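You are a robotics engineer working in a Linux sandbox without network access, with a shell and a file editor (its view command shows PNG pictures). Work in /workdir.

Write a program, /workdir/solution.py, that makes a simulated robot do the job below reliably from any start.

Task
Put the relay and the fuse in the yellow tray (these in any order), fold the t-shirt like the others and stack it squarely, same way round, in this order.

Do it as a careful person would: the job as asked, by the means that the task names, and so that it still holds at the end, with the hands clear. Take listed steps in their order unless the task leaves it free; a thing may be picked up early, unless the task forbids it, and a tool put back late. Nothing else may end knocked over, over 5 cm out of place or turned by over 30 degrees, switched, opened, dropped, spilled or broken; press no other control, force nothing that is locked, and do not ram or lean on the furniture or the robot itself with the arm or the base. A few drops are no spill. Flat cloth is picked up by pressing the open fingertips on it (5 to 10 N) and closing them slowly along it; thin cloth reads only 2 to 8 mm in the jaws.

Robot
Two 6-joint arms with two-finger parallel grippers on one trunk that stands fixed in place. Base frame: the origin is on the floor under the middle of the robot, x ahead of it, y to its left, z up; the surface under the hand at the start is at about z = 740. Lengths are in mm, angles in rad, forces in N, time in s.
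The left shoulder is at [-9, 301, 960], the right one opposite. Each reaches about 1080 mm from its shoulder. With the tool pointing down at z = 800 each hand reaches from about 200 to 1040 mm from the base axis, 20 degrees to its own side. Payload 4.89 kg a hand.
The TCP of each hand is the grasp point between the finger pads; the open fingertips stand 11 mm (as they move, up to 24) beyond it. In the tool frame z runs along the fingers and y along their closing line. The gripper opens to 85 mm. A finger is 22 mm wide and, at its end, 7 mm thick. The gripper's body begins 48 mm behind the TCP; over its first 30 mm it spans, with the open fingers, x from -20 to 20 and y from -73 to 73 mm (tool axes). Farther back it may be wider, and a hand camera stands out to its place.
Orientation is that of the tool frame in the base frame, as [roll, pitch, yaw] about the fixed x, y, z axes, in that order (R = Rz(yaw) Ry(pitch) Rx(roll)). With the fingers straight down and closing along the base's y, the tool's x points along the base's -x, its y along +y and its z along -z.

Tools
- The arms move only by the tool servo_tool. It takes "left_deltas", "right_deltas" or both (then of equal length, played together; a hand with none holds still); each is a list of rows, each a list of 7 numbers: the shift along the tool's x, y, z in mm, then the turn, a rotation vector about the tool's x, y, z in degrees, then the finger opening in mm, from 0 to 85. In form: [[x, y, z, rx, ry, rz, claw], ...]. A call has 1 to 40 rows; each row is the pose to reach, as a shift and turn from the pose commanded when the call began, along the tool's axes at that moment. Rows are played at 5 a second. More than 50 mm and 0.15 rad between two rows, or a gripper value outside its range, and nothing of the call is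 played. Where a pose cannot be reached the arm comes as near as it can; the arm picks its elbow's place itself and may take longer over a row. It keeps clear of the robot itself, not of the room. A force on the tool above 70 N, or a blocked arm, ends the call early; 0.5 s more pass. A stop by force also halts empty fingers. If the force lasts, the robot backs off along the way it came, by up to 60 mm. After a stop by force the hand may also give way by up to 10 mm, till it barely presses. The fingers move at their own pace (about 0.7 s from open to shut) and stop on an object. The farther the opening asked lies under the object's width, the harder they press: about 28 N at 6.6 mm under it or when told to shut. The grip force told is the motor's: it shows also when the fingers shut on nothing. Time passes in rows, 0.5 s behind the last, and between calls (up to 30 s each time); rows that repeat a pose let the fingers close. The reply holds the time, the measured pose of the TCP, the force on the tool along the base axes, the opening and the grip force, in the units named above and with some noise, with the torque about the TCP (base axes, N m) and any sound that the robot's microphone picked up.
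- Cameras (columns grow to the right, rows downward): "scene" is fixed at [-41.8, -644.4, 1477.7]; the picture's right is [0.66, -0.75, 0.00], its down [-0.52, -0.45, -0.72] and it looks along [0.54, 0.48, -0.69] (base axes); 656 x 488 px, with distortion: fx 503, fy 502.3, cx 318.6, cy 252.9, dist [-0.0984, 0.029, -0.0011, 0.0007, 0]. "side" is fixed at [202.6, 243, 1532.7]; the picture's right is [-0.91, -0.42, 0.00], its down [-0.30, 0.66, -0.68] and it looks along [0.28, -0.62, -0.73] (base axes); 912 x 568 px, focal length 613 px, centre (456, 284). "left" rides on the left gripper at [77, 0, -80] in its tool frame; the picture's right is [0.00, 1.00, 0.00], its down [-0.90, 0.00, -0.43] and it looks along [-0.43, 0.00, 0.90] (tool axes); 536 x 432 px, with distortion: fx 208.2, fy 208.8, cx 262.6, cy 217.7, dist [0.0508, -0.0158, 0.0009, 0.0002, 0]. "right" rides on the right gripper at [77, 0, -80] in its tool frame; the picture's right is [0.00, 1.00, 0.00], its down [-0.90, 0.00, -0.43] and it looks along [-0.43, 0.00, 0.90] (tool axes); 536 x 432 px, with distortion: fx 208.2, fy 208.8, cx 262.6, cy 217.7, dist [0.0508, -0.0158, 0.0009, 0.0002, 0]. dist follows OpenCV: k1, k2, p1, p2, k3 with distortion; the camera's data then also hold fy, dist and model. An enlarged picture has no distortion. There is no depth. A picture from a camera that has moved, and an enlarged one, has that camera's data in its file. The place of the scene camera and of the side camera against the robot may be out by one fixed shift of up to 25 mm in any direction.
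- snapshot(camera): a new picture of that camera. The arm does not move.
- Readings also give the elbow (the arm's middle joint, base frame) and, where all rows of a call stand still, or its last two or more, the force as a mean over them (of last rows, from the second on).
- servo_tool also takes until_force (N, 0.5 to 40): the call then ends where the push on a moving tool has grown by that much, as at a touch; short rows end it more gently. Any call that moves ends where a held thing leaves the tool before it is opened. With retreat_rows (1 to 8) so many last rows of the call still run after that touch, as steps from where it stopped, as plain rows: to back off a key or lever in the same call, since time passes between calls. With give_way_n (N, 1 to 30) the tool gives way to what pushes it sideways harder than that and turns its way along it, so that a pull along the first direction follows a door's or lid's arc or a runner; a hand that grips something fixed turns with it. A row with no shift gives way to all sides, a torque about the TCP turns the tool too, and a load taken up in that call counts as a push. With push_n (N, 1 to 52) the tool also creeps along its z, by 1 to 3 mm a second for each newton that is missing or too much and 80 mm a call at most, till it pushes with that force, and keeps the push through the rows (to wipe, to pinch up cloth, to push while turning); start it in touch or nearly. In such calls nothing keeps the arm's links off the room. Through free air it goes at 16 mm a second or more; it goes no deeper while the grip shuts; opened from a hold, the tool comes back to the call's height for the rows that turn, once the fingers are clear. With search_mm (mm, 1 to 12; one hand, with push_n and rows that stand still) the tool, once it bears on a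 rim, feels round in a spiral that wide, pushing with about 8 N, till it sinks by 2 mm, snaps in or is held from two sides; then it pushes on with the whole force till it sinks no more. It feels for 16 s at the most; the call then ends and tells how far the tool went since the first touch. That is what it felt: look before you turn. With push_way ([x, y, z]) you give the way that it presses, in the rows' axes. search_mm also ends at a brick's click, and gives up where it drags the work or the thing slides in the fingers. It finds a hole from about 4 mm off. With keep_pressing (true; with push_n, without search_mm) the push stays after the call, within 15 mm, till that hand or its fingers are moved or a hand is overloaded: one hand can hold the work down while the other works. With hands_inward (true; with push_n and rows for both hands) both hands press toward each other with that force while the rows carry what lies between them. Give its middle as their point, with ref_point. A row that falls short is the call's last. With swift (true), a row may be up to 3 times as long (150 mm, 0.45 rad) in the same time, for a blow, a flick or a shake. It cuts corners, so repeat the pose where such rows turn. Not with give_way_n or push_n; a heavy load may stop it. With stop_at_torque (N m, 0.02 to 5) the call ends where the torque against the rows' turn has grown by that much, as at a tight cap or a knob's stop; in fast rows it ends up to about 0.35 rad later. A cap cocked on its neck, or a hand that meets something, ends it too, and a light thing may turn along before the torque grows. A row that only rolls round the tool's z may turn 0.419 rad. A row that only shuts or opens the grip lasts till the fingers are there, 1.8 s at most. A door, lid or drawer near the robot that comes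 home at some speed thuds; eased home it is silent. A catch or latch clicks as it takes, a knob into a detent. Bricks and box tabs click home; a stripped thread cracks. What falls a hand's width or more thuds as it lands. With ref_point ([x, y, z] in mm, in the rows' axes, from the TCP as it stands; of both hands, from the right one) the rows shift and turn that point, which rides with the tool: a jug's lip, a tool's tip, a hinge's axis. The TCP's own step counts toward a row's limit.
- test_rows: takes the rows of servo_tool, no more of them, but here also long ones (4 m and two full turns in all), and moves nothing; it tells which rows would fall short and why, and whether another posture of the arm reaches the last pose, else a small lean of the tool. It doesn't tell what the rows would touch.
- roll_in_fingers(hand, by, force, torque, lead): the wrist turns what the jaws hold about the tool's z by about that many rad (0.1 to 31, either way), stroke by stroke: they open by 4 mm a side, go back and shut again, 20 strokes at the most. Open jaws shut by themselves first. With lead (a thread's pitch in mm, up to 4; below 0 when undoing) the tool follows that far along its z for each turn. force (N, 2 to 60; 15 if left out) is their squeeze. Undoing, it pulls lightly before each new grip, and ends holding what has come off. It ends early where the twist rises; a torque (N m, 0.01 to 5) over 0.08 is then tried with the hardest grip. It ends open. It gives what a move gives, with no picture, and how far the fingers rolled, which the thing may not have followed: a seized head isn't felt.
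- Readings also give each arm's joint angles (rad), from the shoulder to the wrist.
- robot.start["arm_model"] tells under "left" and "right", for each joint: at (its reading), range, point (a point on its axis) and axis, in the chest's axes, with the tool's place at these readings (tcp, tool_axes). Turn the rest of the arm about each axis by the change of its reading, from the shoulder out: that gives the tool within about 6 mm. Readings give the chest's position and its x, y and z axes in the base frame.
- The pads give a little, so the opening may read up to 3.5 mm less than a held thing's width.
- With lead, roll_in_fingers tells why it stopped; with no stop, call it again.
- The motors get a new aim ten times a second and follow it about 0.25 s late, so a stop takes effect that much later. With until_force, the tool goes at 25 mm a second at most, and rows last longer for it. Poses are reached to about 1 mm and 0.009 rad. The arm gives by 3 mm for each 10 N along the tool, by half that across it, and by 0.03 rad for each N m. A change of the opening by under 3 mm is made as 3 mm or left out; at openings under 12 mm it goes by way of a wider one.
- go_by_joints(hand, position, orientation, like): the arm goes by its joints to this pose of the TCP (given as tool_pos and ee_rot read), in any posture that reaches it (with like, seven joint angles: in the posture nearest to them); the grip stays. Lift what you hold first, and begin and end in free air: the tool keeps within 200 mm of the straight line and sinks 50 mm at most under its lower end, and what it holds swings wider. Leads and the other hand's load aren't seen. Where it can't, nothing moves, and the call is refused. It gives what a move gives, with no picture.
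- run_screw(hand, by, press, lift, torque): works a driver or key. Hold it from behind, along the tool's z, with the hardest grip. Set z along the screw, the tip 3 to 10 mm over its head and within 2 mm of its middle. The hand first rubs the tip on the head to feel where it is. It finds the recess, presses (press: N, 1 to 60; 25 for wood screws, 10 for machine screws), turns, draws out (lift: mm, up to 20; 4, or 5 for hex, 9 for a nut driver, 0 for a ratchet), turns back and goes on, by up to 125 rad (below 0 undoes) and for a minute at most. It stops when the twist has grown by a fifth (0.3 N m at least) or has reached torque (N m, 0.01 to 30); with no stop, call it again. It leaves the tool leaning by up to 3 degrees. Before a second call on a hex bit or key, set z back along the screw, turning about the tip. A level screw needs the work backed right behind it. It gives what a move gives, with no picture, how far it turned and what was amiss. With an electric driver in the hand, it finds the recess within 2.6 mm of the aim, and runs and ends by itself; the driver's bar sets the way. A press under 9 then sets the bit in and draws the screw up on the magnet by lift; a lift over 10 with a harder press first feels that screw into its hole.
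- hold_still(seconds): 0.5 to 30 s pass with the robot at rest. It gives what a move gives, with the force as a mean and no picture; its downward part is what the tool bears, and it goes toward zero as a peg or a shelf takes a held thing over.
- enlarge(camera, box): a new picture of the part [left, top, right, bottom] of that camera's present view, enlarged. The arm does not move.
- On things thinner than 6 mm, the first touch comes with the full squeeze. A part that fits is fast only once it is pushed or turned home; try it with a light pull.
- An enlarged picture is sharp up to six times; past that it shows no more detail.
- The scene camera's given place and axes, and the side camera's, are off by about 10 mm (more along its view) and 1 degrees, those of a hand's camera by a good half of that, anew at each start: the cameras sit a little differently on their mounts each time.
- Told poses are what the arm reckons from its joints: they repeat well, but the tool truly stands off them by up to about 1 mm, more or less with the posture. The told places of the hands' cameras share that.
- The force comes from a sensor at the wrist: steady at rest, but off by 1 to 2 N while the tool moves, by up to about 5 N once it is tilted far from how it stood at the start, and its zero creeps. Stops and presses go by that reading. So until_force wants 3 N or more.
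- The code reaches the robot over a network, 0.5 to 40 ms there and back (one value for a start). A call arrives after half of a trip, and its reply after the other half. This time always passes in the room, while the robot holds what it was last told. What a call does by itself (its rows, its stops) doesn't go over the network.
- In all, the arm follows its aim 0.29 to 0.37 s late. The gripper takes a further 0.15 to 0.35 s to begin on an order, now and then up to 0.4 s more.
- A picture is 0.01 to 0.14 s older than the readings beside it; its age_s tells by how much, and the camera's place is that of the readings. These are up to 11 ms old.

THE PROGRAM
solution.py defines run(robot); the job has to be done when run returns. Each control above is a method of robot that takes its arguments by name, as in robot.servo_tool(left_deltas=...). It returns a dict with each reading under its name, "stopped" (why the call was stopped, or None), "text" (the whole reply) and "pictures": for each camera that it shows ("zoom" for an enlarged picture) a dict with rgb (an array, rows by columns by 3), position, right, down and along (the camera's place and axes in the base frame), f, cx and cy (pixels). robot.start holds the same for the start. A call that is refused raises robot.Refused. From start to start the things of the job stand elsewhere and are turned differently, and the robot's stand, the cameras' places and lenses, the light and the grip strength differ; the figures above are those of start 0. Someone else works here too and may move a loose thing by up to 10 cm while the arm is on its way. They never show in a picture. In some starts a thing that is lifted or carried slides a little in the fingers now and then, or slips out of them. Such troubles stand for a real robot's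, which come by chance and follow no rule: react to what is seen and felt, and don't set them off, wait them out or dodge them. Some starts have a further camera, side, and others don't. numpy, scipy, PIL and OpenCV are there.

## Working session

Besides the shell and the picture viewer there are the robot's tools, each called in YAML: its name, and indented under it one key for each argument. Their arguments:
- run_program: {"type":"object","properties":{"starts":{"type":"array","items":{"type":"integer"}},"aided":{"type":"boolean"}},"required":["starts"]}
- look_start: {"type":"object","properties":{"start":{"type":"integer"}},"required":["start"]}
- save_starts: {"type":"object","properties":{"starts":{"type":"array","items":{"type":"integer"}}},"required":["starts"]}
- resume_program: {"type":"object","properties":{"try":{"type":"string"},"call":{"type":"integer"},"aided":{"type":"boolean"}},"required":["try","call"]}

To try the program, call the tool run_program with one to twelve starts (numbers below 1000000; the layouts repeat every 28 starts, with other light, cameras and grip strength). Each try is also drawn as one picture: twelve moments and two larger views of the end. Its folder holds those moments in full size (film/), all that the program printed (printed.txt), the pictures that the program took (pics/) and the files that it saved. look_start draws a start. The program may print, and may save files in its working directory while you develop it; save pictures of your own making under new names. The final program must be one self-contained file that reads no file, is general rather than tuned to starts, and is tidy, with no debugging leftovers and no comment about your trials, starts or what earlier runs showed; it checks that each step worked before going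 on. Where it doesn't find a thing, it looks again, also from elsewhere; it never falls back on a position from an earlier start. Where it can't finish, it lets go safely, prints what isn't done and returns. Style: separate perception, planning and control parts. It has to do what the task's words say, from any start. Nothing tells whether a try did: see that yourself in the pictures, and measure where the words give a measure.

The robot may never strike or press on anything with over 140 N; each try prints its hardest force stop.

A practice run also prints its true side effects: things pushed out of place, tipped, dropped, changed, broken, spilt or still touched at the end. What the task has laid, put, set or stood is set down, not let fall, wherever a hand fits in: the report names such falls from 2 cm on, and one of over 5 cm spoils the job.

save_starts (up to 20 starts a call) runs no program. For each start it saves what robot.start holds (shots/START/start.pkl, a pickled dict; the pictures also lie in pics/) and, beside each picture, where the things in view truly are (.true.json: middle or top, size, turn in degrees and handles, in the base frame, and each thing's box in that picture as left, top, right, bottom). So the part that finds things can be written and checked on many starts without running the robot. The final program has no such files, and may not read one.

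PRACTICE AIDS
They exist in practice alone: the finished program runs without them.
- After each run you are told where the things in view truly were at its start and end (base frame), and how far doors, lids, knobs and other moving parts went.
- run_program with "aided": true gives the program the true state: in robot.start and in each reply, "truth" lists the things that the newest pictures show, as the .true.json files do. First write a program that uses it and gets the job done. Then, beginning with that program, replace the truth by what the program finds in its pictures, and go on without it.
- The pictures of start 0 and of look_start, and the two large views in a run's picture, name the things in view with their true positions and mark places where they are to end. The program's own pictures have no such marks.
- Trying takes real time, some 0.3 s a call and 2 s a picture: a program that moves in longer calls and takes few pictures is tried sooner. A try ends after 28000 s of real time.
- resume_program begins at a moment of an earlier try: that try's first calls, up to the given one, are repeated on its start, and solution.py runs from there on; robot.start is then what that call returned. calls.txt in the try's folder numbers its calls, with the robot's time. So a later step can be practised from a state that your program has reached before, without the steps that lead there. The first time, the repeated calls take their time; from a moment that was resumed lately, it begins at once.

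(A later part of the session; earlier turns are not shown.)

View /workdir/view/a.jpg

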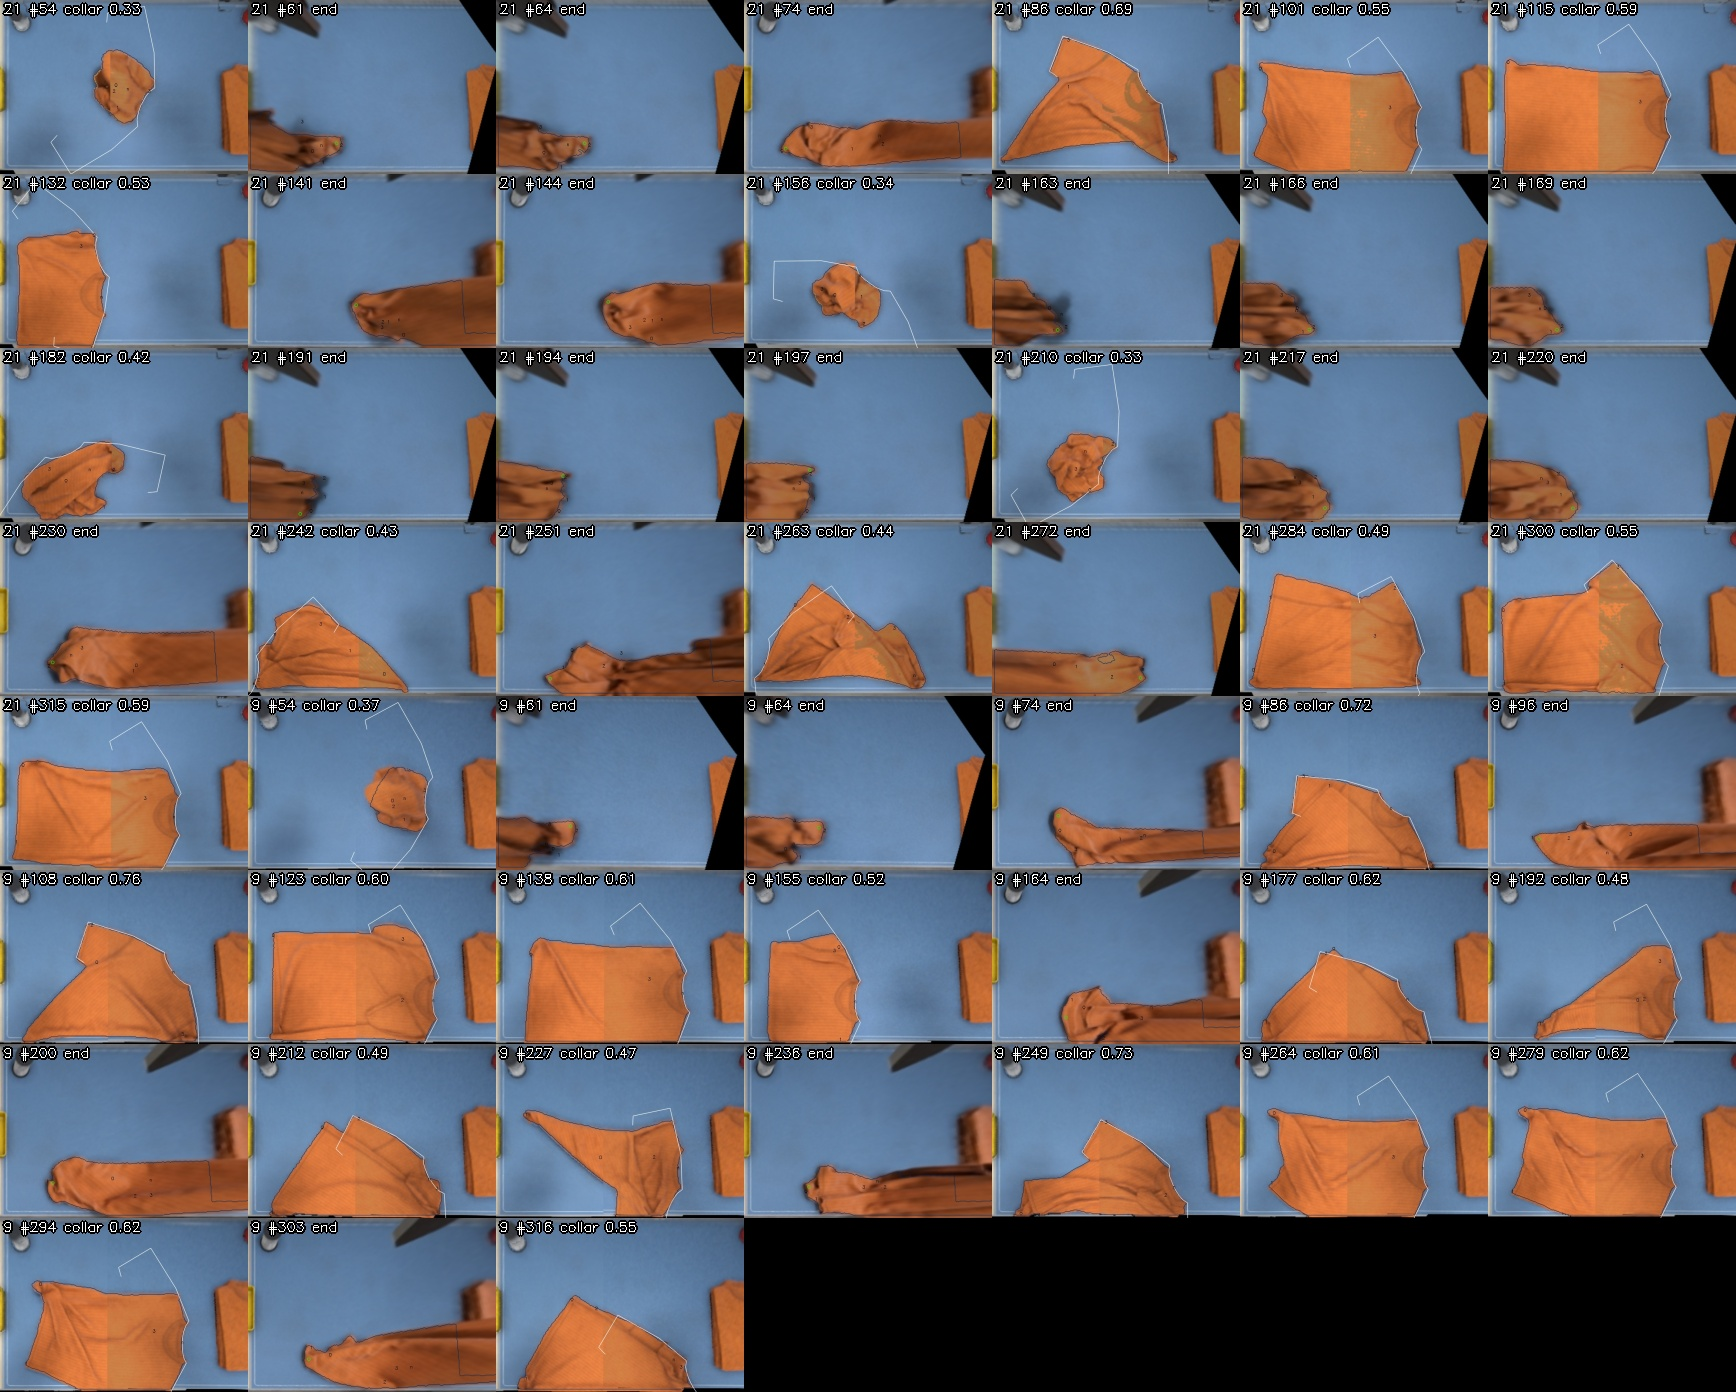

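```bash
cd /workdir; wc -l src/*.py; cat mk.sh; cat src/g_shirt.py
```

```text
    56 src/a_head.py
   161 src/b2_cloth.py
   281 src/b_see.py
   166 src/c_kin.py
   208 src/d2_plan.py
   168 src/d_plan.py
   111 src/e_ctl.py
   346 src/f_job.py
   416 src/g_shirt.py
   179 src/x5.py
   201 src/x6.py
    34 src/y1.py
     2 src/z0.py
   115 src/z1.py
    35 src/z2.py
     1 src/z_lanes.py
  2480 total
#!/bin/bash
cd /workdir/src; cat a_head.py b_see.py b2_cloth.py c_kin.py d_plan.py d2_plan.py e_ctl.py f_job.py g_shirt.py z0.py z_lanes.py z1.py > ../solution.py


class Handling:
    """The moves that cloth takes: pinching, hanging, laying, carrying and letting go."""

    def __init__(self, bench):
        self.bench, self.hands, self.arms = bench, bench.hands, bench.arms

    @property
    def lane(self):
        return Lane(self.arms, self.bench.near - 15, self.hands.wall, self.bench.tray, self.bench.pile, self.bench.floor)

    def holds(self, hand):
        return self.hands.pose[hand][GAP] < 5 and self.hands.gap(hand) > 1.0

    def to(self, hand, xy, z, yaw=None, lean=(0.0, 0.0)):
        now = self.hands.pose[hand]
        return pose(xy, z, now[YAW] if yaw is None else yaw, now[GAP], lean)

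    def press(self, spots, thickness):
        """Sets open fingertips on cloth of about that thickness, with some 7 N."""
        hands, rise = self.hands, max(0.0, thickness - 4)
        self.bench.travel({h: [shifted(p, rise + 105), shifted(p, rise + 32)] for h, p in spots.items()}, 880)
        zero = {h: hands.force(h)[2] for h in spots}
        hands.run({h: [shifted(p, rise + dz) for dz in (15, 3, 0)] for h, p in spots.items()})
        for _ in range(8):
            load = {h: hands.force(h)[2] - zero[h] for h in spots}
            steps = {h: -5.0 if f < 1.5 else 0.3 * (f - 8) for h, f in load.items()
                     if f > 18 or (f < 4.2 and hands.pose[h][2] > spots[h][2] - 3.5)}
            if not steps:
                return
            hands.run({h: [shifted(hands.pose[h], max(dz, spots[h][2] - 4 - hands.pose[h][2]))] for h, dz in steps.items()})

    def shut(self, towards, slowly=False):
        """Closes fingers along the cloth; the finger on the given side of each hand stays where it is."""
        rows = {}
        for hand, toward in towards.items():
            p = self.hands.pose[hand]
            axis = way(p[YAW] + 90)
            drift = axis * np.sign(axis @ toward + 1e-6) * p[GAP] / 2 * (not slowly)
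            rows[hand] = [shifted(p, fingertip(p[GAP] * (1 - k)) - fingertip(p[GAP]), p[GAP] * (1 - k), p[:2] + k * drift)
                          for k in np.linspace(0, 1, 5 if slowly else 7)[1:]]
            rows[hand] += [shifted(rows[hand][-1], 0.2 * k) for k in (1, 2, 3)]
        self.hands.run(rows)

    def pinch(self, spots, towards, thickness=4.0):
        """Pinches cloth up from the table; a hand that comes up empty tries once more, farther in."""
        if any(p is None for p in spots.values()):
            raise Trouble('the cloth is out of reach')
        self.press(spots, thickness)
        self.shut(towards, V.get('slow', False))
        empty = [h for h in spots if not self.holds(h)]
        if empty:
            self.hands.move({h: [shifted(self.hands.pose[h], 35), shifted(spots[h], 40)] for h in empty}, speed=200)
            self.press({h: shifted(spots[h], xy=spots[h][:2] + 10 * unit(towards[h])) for h in empty}, thickness)
            self.shut({h: towards[h] for h in empty}, slowly=True)
        if not all(self.holds(h) for h in spots):
            raise Trouble('the fingers caught no cloth')

    def pinch_pair(self, held, inward, thickness=4.0):
        """Pinches two spots at once; the cloth between them and inward of them stays as it lies. Returns the hands' poses."""
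        if held is None:
            raise Trouble('the cloth is out of reach')
        self.pinch(held, {h: 0.6 * unit(held[OTHER[h]][:2] - p[:2]) + inward for h, p in held.items()}, thickness)
        return {h: self.hands.pose[h].copy() for h in held}

    def lay(self, held, up, down, speed):
        """Takes the line between the hands up a course, lets the cloth come to rest, lays it down and lets go."""
        hands, legs = self.hands, carried(self.arms, held, up + down, self.hands.wall)
        if hands.room(legs) < -12:
            raise Trouble('the arms have no room to lay the shirt down')
        hands.move({h: w[:len(up)] for h, w in legs.items()}, speed=420)
        hands.wait(0.5)
        note('hung2', 'scene', 'side')
        if not all(self.holds(h) for h in HANDS):
            raise Trouble('the shirt slipped from the fingers')
        hands.move({h: w[len(up):] for h, w in legs.items()}, speed=speed)
        note('laid', 'scene')
        self.let_go(HANDS, 28)

    def let_go(self, which, gap=40.0):
        """Opens the fingers and draws them back."""
        rows = {}
        for hand in which:
            p = self.hands.pose[hand]
            back = -tip_offset(p[LEAN])[:2] / TIP
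            away = [shifted(p, dz, gap, p[:2] + back * min(dz, 45)) for dz in (15, 45, 85)]
            rows[hand] = [shifted(p, 0.2 * k, gap) for k in (1, 2, 3)] + list(self.arms[hand].leaned(np.array(away)))
        self.hands.run(rows)

    def lay_end(self, hand, low):
        """Hangs the shirt from a hand and draws its lowest end out on the mat, toward the other hand."""
        other, (tip, end) = OTHER[hand], self.lane.trail(hand)
        now, course = self.hands.pose, unit(end - tip)
        watch = camera_pose(self.arms[other], vec(max(420, tip[0] - 50), tip[1] - SIDE[hand] * 350), 1230, 75.0 * SIDE[hand], 20)
        out = now[hand][:2] - self.arms[hand].base[:2]
        first = self.to(hand, now[hand][:2] + unit(out) * max(0, 440 - norm(out)), max(1000, now[hand][2]))
        legs = {hand: [first, self.to(hand, tip, HANG)],
                other: [shifted(now[other], max(0, 950 - now[other][2]), 85), watch]}
        together = self.hands.room(legs) > 10
        self.hands.move(*[legs] if together else [{other: legs[other]}, {hand: legs[hand]}], speed=600)
        note('hung', 'side')
        self.hands.move(({hand: [self.to(hand, tip + 40 * course, low + 290), self.to(hand, end, low, lean=-25 * course)]}, 350))
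        return course

    def take_end(self, hand, course):
        """Pinches the end that trails on the mat from the other hand."""
        hands, holder = self.hands, OTHER[hand]
        for _ in range(3):
            if not self.holds(holder):
                raise Trouble('the shirt slipped from the fingers')
            plumb = hands.pose[holder][:2]
            sheet = Sheet([hands.look(hand)], self.bench.mat, self.bench.pile)
            out = sheet.points - plumb
            spot, inward = sheet.tip(np.where(out @ course < 0, norm(out, axis=1), 0))
            note('end', 'scene', sheet=sheet, marks=[spot])
            grasp = self.lane.pinch(hand, spot, angle_of(inward) + 90, 50)
            if norm(spot - plumb) > 170 and grasp is not None and hands.room({hand: [shifted(grasp, 100), grasp]}) > -5:
                return self.pinch({hand: grasp}, {hand: inward})
            hands.move({holder: [shifted(hands.pose[holder], -65, xy=plumb + 70 * course)]}, speed=250)
        raise Trouble('no end of the shirt lies free')

    def hand_over(self, giver):
        """One hand lifts its end of the shirt while the other lowers its own and lets go."""
        now = self.hands.pose
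        middle = (now['left'][:2] + now['right'][:2]) / 2
        self.hands.move({h: [self.to(h, middle + (0, SIDE[h] * 150), 870 if h == giver else 1230)] for h in HANDS}, speed=450)
        self.hands.run({giver: [shifted(now[giver], 2.5 * k, 85) for k in range(1, 5)]})

    def drape(self, ys, start, end, length, speed=380.0):
        """Lays what hangs from both hands down toward the robot and lets go; what is too long goes into a pleat."""
        course, slack = [(start - 18, length - 12)], length - (start - end)
        if slack > 50:
            course += [(end + 45, slack + 45), (end + 45 + slack / 2, slack / 2 + 50), (end + 30, 48)]
        else:
            course += [((start + end) / 2, 0.5 * length + 12), (end + 55, 60)]
        self.hands.move({h: [self.to(h, (x, y), TABLE + 24 + z) for x, z in course[:-1]]
                         + [self.to(h, (x, y), self.lane.floor(vec(end, y)) + 24 + z) for x, z in (course[-1], (end, 11))]
                         for h, y in ys.items()}, speed=speed)
        note('draped', 'scene')
        self.let_go(HANDS)

    def spread(self):
        """Stretches the shirt between the hands and lays it down."""
        hands, lane = self.hands, self.lane
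        y = lane.middle(385, 360)
        ends = {h: y + SIDE[h] * 325 for h in HANDS}
        start = min(lane.near + 600, lane.depth(y - 300, y + 330), lane.reach({h: y + SIDE[h] * 270 for h in HANDS}, 1255, 75)[1])
        shoulders = lane.reach({h: y + SIDE[h] * 150 for h in HANDS}, 765, 26)[1]
        end = max(lane.reach(ends, 780, 28)[0], min(lane.near + 70, start - 490, shoulders - 420))
        yaws = {h: np.clip(hands.pose[h][YAW], *sorted((-95 * SIDE[h], 10 * SIDE[h]))) for h in HANDS}
        hands.move({h: [self.to(h, (start, y + SIDE[h] * 270), 1255, yaws[h])] for h in HANDS}, speed=500)
        hands.play({h: np.linspace(hands.pose[h], shifted(hands.pose[h], xy=(start, ends[h])), 14)[1:] for h in HANDS}, until_force=4)
        if not all(self.holds(h) for h in HANDS):
            raise Trouble('the shirt slipped from the fingers')
        note('stretched', 'side')
        self.drape({h: hands.pose[h][1] for h in HANDS}, start, end, 440)

    def set_down(self):
        """Lays whatever the hands hold on the mat and opens them."""
        hands, lane = self.hands, self.lane
        holders = sorted((h for h in HANDS if self.holds(h)), key=lambda h: -hands.pose[h][2])
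        keeper = holders[0] if holders and hands.pose[holders[0]][2] > TABLE + 110 else None
        free = [h for h in HANDS if h != keeper and hands.pose[h][GAP] < 30]
        if free:
            with suppress(Trouble):
                hands.grip(free, 50)
        if keeper:
            spot = vec(lane.near + 230, lane.middle(230, 250))
            with suppress(Trouble):
                self.bench.travel({keeper: [self.to(keeper, spot, max(1100, hands.pose[keeper][2]))]})
            with suppress(Trouble):
                hands.move({keeper: [self.to(keeper, spot + (0, SIDE[keeper] * 60), TABLE + 70)]}, speed=350)
            with suppress(Trouble):
                hands.grip([keeper], 50)


class Shirt(Handling):
    """Unfolds the shirt, folds it like those on the pile and stacks it."""
    HEAP, OPEN, FOLD, TIME = 95000.0, 185000.0, 357.0, 1100.0

    def __init__(self, bench, pile):
        super().__init__(bench)
        self.pile, self.views, self.on_pile = pile, [], False

    def time_left(self):
        return self.TIME - self.hands.reading['clock']

    def look(self):
        lane = self.lane
        y = (lane.left + lane.right) / 2
        apart = 170 + 0.5 * max(0, abs(y) - 250)
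        self.bench.travel({h: [lookout(self.arms[h], vec(lane.near + 360, y + SIDE[h] * apart), 620)] for h in HANDS}, 880)
        self.views = [self.hands.look(h) for h in HANDS]
        return Sheet(self.views, self.bench.mat, self.bench.pile)

    def room_beside(self, sheet):
        """How much room each spot of the table has to the things on it, the shirt among them."""
        bench, cloth = self.bench, ndimage.distance_transform_edt(~sheet.mask).astype('f4') * sheet.step
        return lambda xy: np.minimum(bench.room(xy), np.where(bench.mat.outside(xy) < 20, sheet.read(cloth, xy), 99))

    def take_heap(self, sheet):
        """Takes a heap by its top, or by a tip if it is low. Returns the hand that holds it."""
        hands = self.hands
        top = Sheet(self.views, self.bench.mat, self.bench.pile, TABLE + 70).points.mean(0)
        hand = 'left' if norm(top - self.arms['left'].base[:2]) < 1035 and top[1] > -0.9 * top[0] else 'right'
        for z in (TABLE + 100, TABLE + 62):
            p = pose(top, z, self.arms[hand].heading(top), 60)
            self.bench.travel({hand: [shifted(p, 110)]}, 880, [({hand: [p]}, 200)])
            hands.grip([hand], 0)
            if self.holds(hand):
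                return hand
        return self.take_tip(sheet, norm(sheet.points - sheet.points.mean(0), axis=1))

    def within_grasp(self, hand, points):
        bench = self.bench
        return (bench.pile.outside(points) > 70) & (bench.room(points) > 28) \
            & (points[..., 0] > bench.near + 5) & (abs(norm(points - self.arms[hand].base[:2], axis=-1) - 675) < 365)

    def take_tip(self, sheet, measure, prefer='right'):
        """Pinches the tip at which a measure is greatest, with the preferred hand if it can. Returns the hand."""
        scores = {h: np.where(self.within_grasp(h, sheet.points), measure + 70 * (h == prefer), -np.inf) for h in HANDS}
        for hand in sorted(HANDS, key=lambda h: -scores[h].max()):
            spot, inward = sheet.tip(scores[hand])
            grasp = self.lane.pinch(hand, spot, angle_of(inward) + 90, 50)
            if grasp is not None and scores[hand].max() > -np.inf:
                note('tip %s' % hand, sheet=sheet, marks=[spot])
                self.pinch({hand: grasp}, {hand: inward})
                return hand
        raise Trouble('no tip of the shirt is in reach')

    def shake_out(self, holder, passes):
        """Takes the lowest point of the hanging shirt so many times, then spreads it between the last two."""
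        for left in range(passes, 0, -1):
            course = self.lay_end(holder, 1180 if left == 1 else 1100)
            self.take_end(OTHER[holder], course)
            if left > 1:
                self.hand_over(holder)
                holder = OTHER[holder]
        self.spread()

    def shake_anew(self, sheet):
        """Spreads the shirt from a sleeve in the right hand or a hem corner in the left: its collar comes to the right."""
        if sheet.area < self.HEAP:
            return self.shake_out(self.take_heap(sheet), 2)
        (fit, frame), (square, corner), points = find_collar(sheet), find_hem_corner(sheet), sheet.points
        note('anew %.2f %.0f corner %.2f %s' % (fit, frame.angle, square, corner))
        if fit > 0.49:
            hand = self.take_tip(sheet, 0.12 * points[:, 0] - norm(abs(frame.local(points)) - (100, 322), axis=1))
        elif square > 0.66 and self.within_grasp('left', corner):
            hand = self.take_tip(sheet, -norm(points - corner, axis=1), 'left')
        else:
            hand = self.take_tip(sheet, points @ way(48 if square > 0.66 else -22 * np.sign(frame.angle)))
        return self.shake_out(hand, 1)

    def chest_view(self, frame):
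        hand = min(HANDS, key=lambda h: norm(self.hands.pose[h][:2] - frame.centre))
        box = Patch(frame.point(175, 0), frame.angle, 430, 330).corners()
        return self.hands.look_closely(hand, self.views[HANDS.index(hand)], box, TABLE + 5)

    def lay_flat(self, sheet, frame, face_up, laid):
        """Hangs the shirt by its far side and lays it on its back. Returns where its collar should be, or None."""
        lane, inward = self.lane, way(frame.angle + 90)
        points = far_side(sheet, frame, laid)
        note('side %s' % (points and round(norm(points[1] - points[0]))), sheet=sheet, marks=points or [], frame=frame)
        for slope in (68, 50, 0) if points else ():
            plan = partial(lane.side_course, sense=1 if face_up else -1, slope=slope)
            _, room, held = lane.hold(points, frame.angle + 90, 44, TABLE, plan)
            note('slope %s room %.0f' % (slope, room))
            if room > (0 if slope else -12):
                held = self.pinch_pair(held, inward)
                start, length = bar_of(held)
                up, down = plan(start, length)
                self.lay(held, up, down, 360)
                shoulder = down[-1].middle - length / 2 * way(down[-1].angle)
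                return Patch(shoulder + ((-170, -90) if face_up else (150, -70)), 90.0, 0, 0)
        return None

    def lies_flat(self, sheet, frame, view, slack):
        """Whether the shirt lies smooth and along the lane, at full length and width; the slack is 0 to 1."""
        try:
            long = lengths(sheet, frame, (150, 0, -120))
            near, far = np.array([widths(sheet, frame, a) for a in (370, 540)]).T
        except Trouble:
            return False
        shown = min(HALF_WIDTH, frame.centre[0] - self.bench.near)
        note('flat? %.1f %s %s %s crease %.3f' % (slack, long, near, far, creased(view, frame, TABLE + 5, 0.035)))
        return abs(frame.angle - 90) < 20 and abs(long - LENGTH).max() < 35 + 25 * slack \
            and abs(near - shown).max() < 40 + 20 * slack and -275 < far.min() and far.max() < 42 * slack - 190 \
            and creased(view, frame, TABLE + 5, 0.035) < 0.045 + 0.06 * slack

    def unfold(self, sheet):
        """Spreads the shirt on its back, its collar to the right. Returns its picture and its collar's frame."""
        laid, expected, drawn_out = 0, None, False
        while self.time_left() > 100:
            if expected and sheet.area > self.OPEN:
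                fit, frame = refit_collar(sheet, expected, 80)
            else:
                laid, (fit, frame) = 0, find_collar(sheet)
            note('collar %.2f %.0f %s' % (fit, sheet.area, frame), sheet=sheet, frame=frame)
            expected = None
            if fit > 0.49 and frame.angle > 0 and sheet.area > self.HEAP:
                view = self.chest_view(frame)
                face_up = neckline_strength(view, frame, TABLE + 4) > (0.016 if laid else 0.028)
                note('face %s %.4f' % (face_up, neckline_strength(view, frame, TABLE + 4)), face=frame)
                slack = np.clip(0.5 * (laid - 1) + max(0, 450 - self.time_left()) / 200, 0, 1)
                if laid and face_up and drawn_out and self.lies_flat(sheet, frame, view, slack):
                    return sheet, frame
                if laid < 3:
                    expected, laid, drawn_out = self.lay_flat(sheet, frame, face_up, laid > 0), laid + 1, face_up
            if not expected:
                self.shake_anew(sheet)
            sheet = self.look()
        raise Trouble('the shirt does not come open')

    def sight_tucked(self, guess):
        """The tucked shirt from above, its collar's frame and its lengths at the near side, the middle and the far side."""
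        box = Patch(guess.point(180, 20), guess.angle, 460, 600)
        view, _ = self.bench.overlook(box.corners(), TABLE + 8)
        sheet = Sheet([view], self.bench.mat, self.bench.pile, TABLE + 8)
        fit, frame = refit_collar(sheet, guess, 60)
        long = lengths(sheet, frame, (138, 0, -120))
        note('tucked %.2f %s %s crease %.3f' % (fit, frame, long, creased(view, frame, TABLE + 8, 0.035)), sheet=sheet, frame=frame)
        if abs(long - self.FOLD - 6).max() > V.get('tolerance', 30):
            raise Trouble('the hem is not tucked under squarely')
        return sheet, frame, long

    def tuck_hem(self, sheet, frame):
        """Folds the lower part of the flat shirt under the upper one. Returns where the collar should then be."""
        lane = self.lane
        near, far = widths(sheet, frame, self.FOLD) + (-22, 20)
        near = min(near, frame.point(self.FOLD, 0)[0] - self.bench.near - 22)
        options = []
        for inset, short in ((0, 0), (35, 0), (35, 60), (70, 0), (70, 60)):
            points = [frame.point(self.FOLD, near), frame.point(self.FOLD, far + inset)]
            plan = partial(lane.tuck_course, short=short)
            score, room, held = lane.hold(points, frame.angle, 44, TABLE, plan)
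            options.append((score - inset / 2 - short / 3, room, held, plan))
            if score > 20:
                break
        _, room, held, plan = max(options, key=lambda o: o[0])
        note('tuck %.0f %s %s' % (room, plan.keywords, held), sheet=sheet, frame=frame, marks=[p[:2] for p in (held or {}).values()])
        if room < -12:
            raise Trouble('the arms have no room to tuck the hem under')
        held = self.pinch_pair(held, -way(frame.angle))
        start, length = bar_of(held)
        up, down = plan(start, length)
        self.lay(held, up, down, 260)
        a, b = frame.local(start.middle)
        return Patch(down[-1].middle + (b, -a), 90.0, 0, 0)

    def stack(self, frame, long):
        """Hangs the tucked shirt from its near side fold and lays it on the pile."""
        lane, side = self.lane, V.get('line', 140)
        hem = 2 * long[0] - LENGTH
        points = [frame.point(np.clip(hem + 42, 96, long[0] - 245), side), frame.point(long[0] - 23, side)]

        def plan(start, _):
            return lane.stack_course(start, np.mean(long) / 2 - frame.local(start.middle)[0])

        _, room, held = lane.hold(points, frame.angle + 90, V.get('gap', 44), TABLE, plan)
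        note('stack %.0f %s' % (room, held))
        if room < -12:
            raise Trouble('the arms have no room to lay the shirt on the pile')
        held = self.pinch_pair(held, -way(frame.angle + 90), 8)
        self.on_pile, self.pile.level = True, PILE_TOP + 10
        self.lay(held, *plan(*bar_of(held)), V.get('speed', 240))

    def inspect(self):
        """Checks that the shirt covers the pile, smooth and with its collar on top, and that nothing sticks out."""
        pile, level = self.bench.pile, PILE_TOP + 14
        view, hand = self.bench.overlook(pile._replace(length=450, width=370).corners(), level, ['right'])
        close = self.hands.look_closely(hand, view, pile._replace(length=470, width=390).corners(), level)
        sheet = Sheet([view], self.bench.mat._replace(length=1100, width=1500), None, level - 4)
        frame = Patch(pile.point(PACKET[0] / 2 - 6, 0), pile.angle + 180, 0, 0)
        note('stacked %s neck %.3f crease %.3f %.3f' % (overhangs(sheet, pile), neckline_strength(close, frame, level), creased(close, frame, level, 0.035), creased(close, frame, level, 0.11)), 'scene', 'side', sheet=sheet, box=pile, level=PILE_TOP + 10, pile=True)
        if overhangs(sheet, pile).max() > 23:
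            raise Trouble('cloth sticks out of the stack')
        if neckline_strength(close, frame, level) < 0.032 or creased(close, frame, level, 0.11) > 0.022:
            raise Trouble('the shirt does not lie smooth with its collar on top')

    def take_back(self):
        """Lifts the shirt off the pile and lays it on the mat."""
        pile = self.bench.pile
        try:
            sheet = self.look()
            hand = self.take_tip(sheet, pile.outside(sheet.points))
        except Trouble:
            hand = 'right'
            self.pinch({hand: self.lane.pinch(hand, pile.point(70, -60), pile.angle + 90, 60, PILE_TOP)}, {hand: way(pile.angle + 90)}, 16)
        self.hands.move({hand: [self.to(hand, self.hands.pose[hand][:2], 1300)]}, speed=350)
        self.on_pile, self.pile.level = False, PILE_TOP
        self.set_down()

    def attempt(self):
        if self.on_pile:
            self.take_back()
        sheet = self.look()
        if self.pile.clear_lane(self.lane.left - 770, self.room_beside(sheet)):
            sheet = self.look()
        sheet, frame, _ = self.sight_tucked(self.tuck_hem(*self.unfold(sheet)))
        self.pile.slide(self.lane.stack_strain, self.room_beside(sheet))
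        self.stack(*self.sight_tucked(frame)[1:])
        self.inspect()

    def fold_and_stack(self):
        for _ in range(V.get('attempts', 12)):
            try:
                return self.attempt()
            except Trouble as trouble:
                print('The shirt needs another try: %s.' % trouble)
                note('TROUBLE %s' % trouble, 'scene', trace=True)
                self.set_down()
            if self.time_left() < (280 if self.on_pile else 130):
                break
        raise Trouble('the shirt is not folded and stacked neatly')
```

```bash
cd /workdir; cat src/e_ctl.py src/z0.py src/z_lanes.py src/z1.py
```

```text
# ======================================================================================
# Control: hands and eyes
# ======================================================================================
class Hands:
    """Moves both hands and keeps track of where they were told to be."""

    def __init__(self, robot):
        self.robot, self.reading = robot, robot.start
        self.arms = {h: Arm(h, robot.start) for h in HANDS}
        self.pose = {h: self.measured(h, min(85.0, robot.start[h + '_finger_gap'])) for h in HANDS}
        self.mounts, self.wall = {h: [] for h in HANDS}, np.inf
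        self.first_views = [self.view_of(h, robot.start['pictures'][h]) for h in HANDS]

    def measured(self, hand, gap):
        axes = Rotation.from_euler('xyz', self.reading[hand + '_ee_rot']).as_matrix()
        return self.arms[hand].pose_of(vec(*self.reading[hand + '_tool_pos']), axes, gap)

    def gap(self, hand):
        return self.reading[hand + '_finger_gap']

    def force(self, hand):
        return vec(*self.reading[hand + '_contact_force'])

    def play(self, rows, **options):
        """Plays poses at five a second. Returns why the robot stopped early, or None."""
        count = len(next(iter(rows.values())))
        for first in range(0, count, 40):
            arguments, swift = dict(options), False
            for hand, poses in rows.items():
                poses = np.vstack([self.pose[hand], poses[first:first + 40]])
                axes = tool_axes(poses)
                turns = Rotation.from_matrix(axes[0].T @ axes)
                swift |= norm(np.diff(poses[:, :3], axis=0), axis=1).max() > 49
                swift |= (turns[:-1].inv() * turns[1:]).magnitude().max() > 0.147
                arguments[hand + '_deltas'] = np.c_[(poses[1:, :3] - poses[0, :3]) @ axes[0],
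                                                    turns[1:].as_rotvec(degrees=True), poses[1:, GAP]].tolist()
            if swift:
                arguments['swift'] = True
            try:
                self.reading = self.robot.servo_tool(**arguments)
            except self.robot.Refused as refusal:
                return str(refusal)
            why = self.reading['stopped'] or ('out of reach' if 'out of reach' in self.reading['text'] else None)
            for hand, poses in rows.items():
                goal = poses[first:first + 40][-1]
                gap = goal[GAP] if not why or self.pose[hand][GAP] == goal[GAP] else np.clip(self.gap(hand), 0, 85)
                seen = self.measured(hand, gap)
                self.pose[hand] = seen if why or norm(seen[:3] - goal[:3]) > 15 else goal.copy()
            if why:
                return why
        return None

    def run(self, *stages):
        """Plays stages of rows as one move; a hand that a stage leaves out holds still in it."""
        last = dict(self.pose)
        rows = {h: [] for stage in stages for h in stage}
        for stage in stages:
            count = len(next(iter(stage.values())))
            for hand in rows:
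                rows[hand] += list(stage.get(hand, [last[hand]] * count))
                last[hand] = rows[hand][-1]
        why = self.play({h: np.array(r) for h, r in rows.items()})
        if why:
            raise Trouble('a move was cut short: %s' % why)

    def room(self, goals, start=None):
        start = start or self.pose
        dense = densify(self.arms, {h: [start[h]] + list(goals.get(h, [])) for h in HANDS}, 30.0)
        return spare_room(self.arms, {h: p[1:] if len(p) > 1 else p for h, p in dense.items()}, self.wall)

    def move(self, *legs, speed=650.0):
        """Moves through waypoints. A leg is a dict of them by hand, or such a dict and its own speed."""
        start, stages = dict(self.pose), []
        for leg in legs:
            goals, pace = leg if isinstance(leg, tuple) else (leg, speed)
            if self.room(goals, start) < -12:
                raise Trouble('the arms have no room for a move')
            stages.append(timed(densify(self.arms, {h: [start[h]] + list(w) for h, w in goals.items()}), pace))
            start.update({h: rows[-1] for h, rows in stages[-1].items()})
        self.run(*stages)

    def grip(self, hands, gap):
        self.run({h: [shifted(self.pose[h], 0.1 * k, gap) for k in range(1, 7)] for h in hands})

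    def touch_down(self, hand, depth, force):
        """Lowers a hand slowly till it bears on something. Tells whether it did."""
        rows = [shifted(self.pose[hand], -dz) for dz in np.arange(2.5, depth + 1, 2.5)]
        return self.play({hand: np.array(rows)}, until_force=force) is not None

    def wait(self, seconds):
        self.reading = self.robot.hold_still(seconds=seconds)

    def view_of(self, hand, picture):
        if len(self.mounts[hand]) < 5 and self.gap(hand) > 84.5 and 'dist' in picture:
            error = View(picture).mount_error()
            self.mounts[hand] += [] if error is None else [error]
        return View(picture, np.median(self.mounts[hand] or [np.zeros(4)], 0))

    def look(self, hand):
        return self.view_of(hand, self.robot.snapshot(camera=hand)['pictures'][hand])

    def look_closely(self, hand, view, corners, z):
        """An enlarged picture of the part of a hand's present view that holds these points."""
        u, v = view.project(corners, z)
        rows, columns = view.kind.shape
        box = np.clip([u.min(), v.min(), u.max(), v.max()], 0, [columns, rows] * 2).astype(int)
        if min(box[2:] - box[:2]) < 20:
            return view
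        return self.view_of(hand, self.robot.enlarge(camera=hand, box=box.tolist())['pictures']['zoom'])

KEYS = {0: [560, -25, 1050, 502, -565, 1117], 1: [383, -62, 1113, 480, -558, 1068], 2: [638, 226, 1049, 556, -229, 1064], 3: [506, 244, 1079, 567, -197, 1069], 4: [546, 124, 1056, 604, -276, 1097], 5: [546, 517, 1119, 551, -104, 1058], 6: [530, 181, 1099, 519, -213, 1116], 7: [591, 174, 1121, 672, -291, 1043], 8: [514, 581, 1062, 474, 24, 1105], 9: [597, 214, 1060, 630, -242, 1038], 10: [472, -50, 1111, 432, -557, 1077], 11: [469, -73, 1048, 499, -524, 1020], 12: [648, 323, 1036, 638, -259, 1074], 13: [565, 285, 1021, 539, -152, 1068], 14: [680, 237, 1048, 616, -215, 1035], 15: [635, 132, 1042, 614, -402, 1076], 16: [715, 296, 1018, 625, -314, 1036], 17: [601, 253, 1121, 664, -253, 1064], 18: [626, 283, 1099, 539, -269, 1059], 19: [633, 495, 1062, 548, -119, 1101], 20: [600, 312, 1086, 535, -168, 1107], 21: [510, 232, 1084, 537, -294, 1030], 22: [635, 249, 1089, 545, -132, 1115], 23: [506, 242, 1020, 621, -192, 1054], 24: [652, 241, 1045, 538, -156, 1125], 25: [590, 118, 1108, 652, -378, 1045], 26: [604, 406, 1083, 554, -86, 1082], 27: [573, 194, 1035, 629, -308, 1029]}
LANES = {k: dict(tolerance=40, repeat=1) for k in range(28)}


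import time, json, traceback
LOG = open('log.txt', 'a')
def log(*a): print(*a, file=LOG, flush=True)
np.set_printoptions(precision=1, suppress=True, linewidth=200)
V = {}; D = dict(t0=time.time(), k=0, T=None, cap=5200)
class Abort(BaseException): pass
class Spy:
    def __init__(s, r): s.r = r; s.start = r.start; s.Refused = r.Refused; s.n = 0; s.take(r.start)
    def take(s, o):
        for t in o.get('truth') or []:
            if t['name'] == 'orange t-shirt' and 'own_corners' in t: D['T'] = t
        P = sorted([t for t in o.get('truth') or [] if t['name'].startswith('folded')], key=lambda t: -t['centre'][2])
        if P: D['P'] = [(t['centre'][:2], wrap(t['yaw'] + 90)) for t in P]
    def __getattr__(s, k):
        def f(**a):
            if time.time() - D['t0'] > D['cap']: raise Abort()
            o = getattr(s.r, k)(**a); s.n += 1; s.take(o)
            if o.get('stopped'): log('   stop', s.n, o['stopped'][:150])
            if 'out of reach' in o.get('text', ''): log('   short', s.n, [l for l in o['text'].split(chr(10)) if 'reach' in l])
            return o
        return f
def overlay(sheet, views, level, lines, marks):
    ims = [sample(v.rgb, *v.project(sheet.xy, level)) for v in views]; im = ims[0]
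    if len(views) > 1:
        k0, k1 = (v.kinds(sheet.xy, level) for v in views)
        use = ((sheet.xy[..., 1] < (views[0].position[1] + views[1].position[1]) / 2) & (k1 != 0)) | (k0 == 0); im[use] = ims[1][use]
    sc = 2; im = cv2.resize(np.clip(im * .88, 0, 255).astype('u1')[::-1, ::-1, ::-1].copy(), None, fx=sc, fy=sc); H, W = sheet.mask.shape
    px = lambda p: np.round((np.c_[W - 1 - (p[:, 1] - sheet.low[1]) / sheet.step, H - 1 - (p[:, 0] - sheet.low[0]) / sheet.step] + .5) * sc - .5).astype('i4')
    for pts, col in lines: cv2.polylines(im, [px(np.array(pts))], False, col, 1, cv2.LINE_AA)
    for m in marks: cv2.circle(im, tuple(int(x) for x in px(np.array([m]))[0]), 4, (0, 255, 0), 1, cv2.LINE_AA)
    if D['T']:
        for i, c in enumerate(D['T']['own_corners'] + [D['T']['neck']]): cv2.putText(im, '0123n'[i], tuple(int(x) for x in px(np.array([c[:2]]))[0] + (-4, 4)), 0, .4, (0, 0, 0), 1)
    return im
def note(text, *cams, sheet=None, marks=(), frame=None, box=None, views=None, level=TABLE + 5, trace=False, pile=False, face=None):
    hands = D['hands']; o = hands.reading
    for c in cams:
        if c in hands.robot.start['pictures'] and not D.get('standin'): hands.robot.snapshot(camera=c)
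    log(f"[#{hands.robot.n} t={o['clock']:.1f} real={time.time() - D['t0']:.0f}] {text} |".replace('np.float64', '').replace('array', ''), *[f"{h[0].upper()} {' '.join('%.0f' % x for x in hands.pose[h][:6])} F{','.join('%.0f' % x for x in o[h + '_contact_force'])} g{o[h + '_finger_gap']}" for h in HANDS if hands.pose[h][GAP] < 80])
    if D['T'] and (cams or sheet): log('      ~', *[','.join('%.0f' % x for x in c) for c in D['T']['own_corners'] + [D['T']['neck']]], 'top', round(D['T']['top_z']))
    if pile and 'P' in D: log('      pile truth', D['P'])
    if face is not None and D['T']:
        c = np.array(D['T']['own_corners'])[:, :2]; log('   truth face', ((c[3] - c[2]) @ across(-way(face.angle)) > 0) != bool(D.get('standin')))
    if trace: log(traceback.format_exc()[-900:])
    if sheet is not None:
        lines = [(sheet.outline(sheet.mask), (90, 40, 0))]
        if frame is not None and frame.length == 0: lines.append(([frame.point(*p) for p in np.vstack([SLEEVE, neckline(22), SLEEVE[::-1] * (1, -1)])], (255, 255, 255)))
        elif frame is not None: lines += [([frame.point(0, b), frame.point(660, b)], (255, 255, 255)) for b in (143, -143)]
        if box is not None: lines.append((np.vstack([box.corners()] * 2), (255, 255, 255)))
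        im = overlay(sheet, views or sheet.views, level, lines, marks); cv2.putText(im, f'#{hands.robot.n} {text[:40]}', (4, 14), 0, .5, (0, 0, 0), 1); cv2.imwrite(f"n{D['k']:02d}.jpg", im); D['k'] += 1
_init = Sheet.__init__
def _init2(s, views, *a): s.views = views; _init(s, views, *a)
Sheet.__init__ = _init2
_shut, _press, _move = Handling.shut, Handling.press, Hands.move
def shut2(s, *a, **k): note('down'); _shut(s, *a, **k); note('shut')
def move2(s, *legs, **k):
    try: _move(s, *legs, **k)
    except Trouble as t:
        if 'no room' in str(t):
            start = dict(s.pose)
            for leg in legs:
                g = leg[0] if isinstance(leg, tuple) else leg; d = densify(s.arms, {h: [start[h]] + list(g.get(h, [])) for h in HANDS}, 30.); start.update({h: p[-1] for h, p in d.items()})
                sh = {h: s.arms[h].shape(d[h]) for h in HANDS}; ld = link_distance(sh['left'][1], sh['right'][1])
                log('WHY', [(h, sh[h][0].min().round(), d[h][sh[h][0].argmin()].round().tolist(), 'low', ((sh[h][1][:, 2:7, :, 2].min(2) - Arm.RADII[2:7]).min() - TABLE).round(), 'wall', wall_room(sh[h][1], s.wall).min().round()) for h in HANDS], ld.min().round(), [d[h][ld.argmin()].round().tolist() for h in HANDS])
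        raise
Handling.shut, Hands.move = shut2, move2
def setup(robot):
    D['standin'] = 'WORLD' in globals(); robot = Spy(robot); hands = D['hands'] = Hands(robot); b = Bench(hands)
    key = min(KEYS, key=lambda k: norm(vec(*KEYS[k]) - (robot.start['left_tool_pos'] + robot.start['right_tool_pos']))); V.update(LANES.get(key, {})); log('layout', key, V)
    return hands, b
def guarded(f):
    try: f()
    except Abort: log('ABORT')
    except Exception: log(traceback.format_exc())
def shirt_job(b):
    b.map_floor(); tray = Tray(b)
    try: V.get('keep') or tray.set_aside()
    except Trouble as t: log('TRAY', t)
    pile = Pile(b); log('home', pile.home)
    sh = Shirt(b, pile)
    try:
        while True:
            sh.fold_and_stack(); note('SUCCESS')
            if D['standin'] or not V.get('repeat') or time.time() - D['t0'] > D['cap'] - 1500: break
    except Trouble as t: log('SHIRT', t)
    pile.put_back(); note('pile back', pile=True); tray.put_back(); note('done', 'scene')
def run(robot):
    hands, b = setup(robot)
    def job():
        views = b.explore(); log('mat', b.mat, '\ntray', b.tray, '\npile', b.pile)
        try: V.get('skip') or Parts(b).stow_all(views)
        except Trouble as t: log('PARTS', t)
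        note('parts done'); shirt_job(b)
    guarded(job)
def flat(robot):
    hands, b = setup(robot); V['attempts'] = 1; V['again'] = ()
    def job():
        b.explore(); [t['p'].__setitem__(slice(0, 2), WORLD.tray[:2]) for t in WORLD.things.values()]; clear = Pile.clear_lane
        def clear2(s, y, room):
            clear(s, y, room)
            if n[0]: return True
            lane = Shirt(b, s).lane; WORLD.c.flat((lane.near + 235, lane.middle(385, 380) + 330), -90, bool(WORLD.calls % 2 or 1)); WORLD.c.set(WORLD.c.x + [0, 0, 12]); WORLD.quiet = 0; hands.wait(1); return True
        Pile.clear_lane = clear2; flat0 = Shirt.lies_flat; n = [0]
        def flat2(*a): n[0] += 1; flat0(*a); return True
        def stop(*a): raise Abort()
        globals().update(neckline_strength=lambda *a: 1., creased=lambda *a: 0.); Shirt.lies_flat = flat2; Shirt.shake_out = stop; shirt_job(b)
    guarded(job)
def back(robot):
    def bad(s): raise Trouble('forced')
    Shirt.inspect = bad; fs = Shirt.fold_and_stack
    def fs2(s): V['attempts'] = 2; V['tolerance'] = 60; return fs(s)
    Shirt.fold_and_stack = fs2; flat(robot)
def heap(robot):
    Shirt.TIME = 330; run(robot)
```

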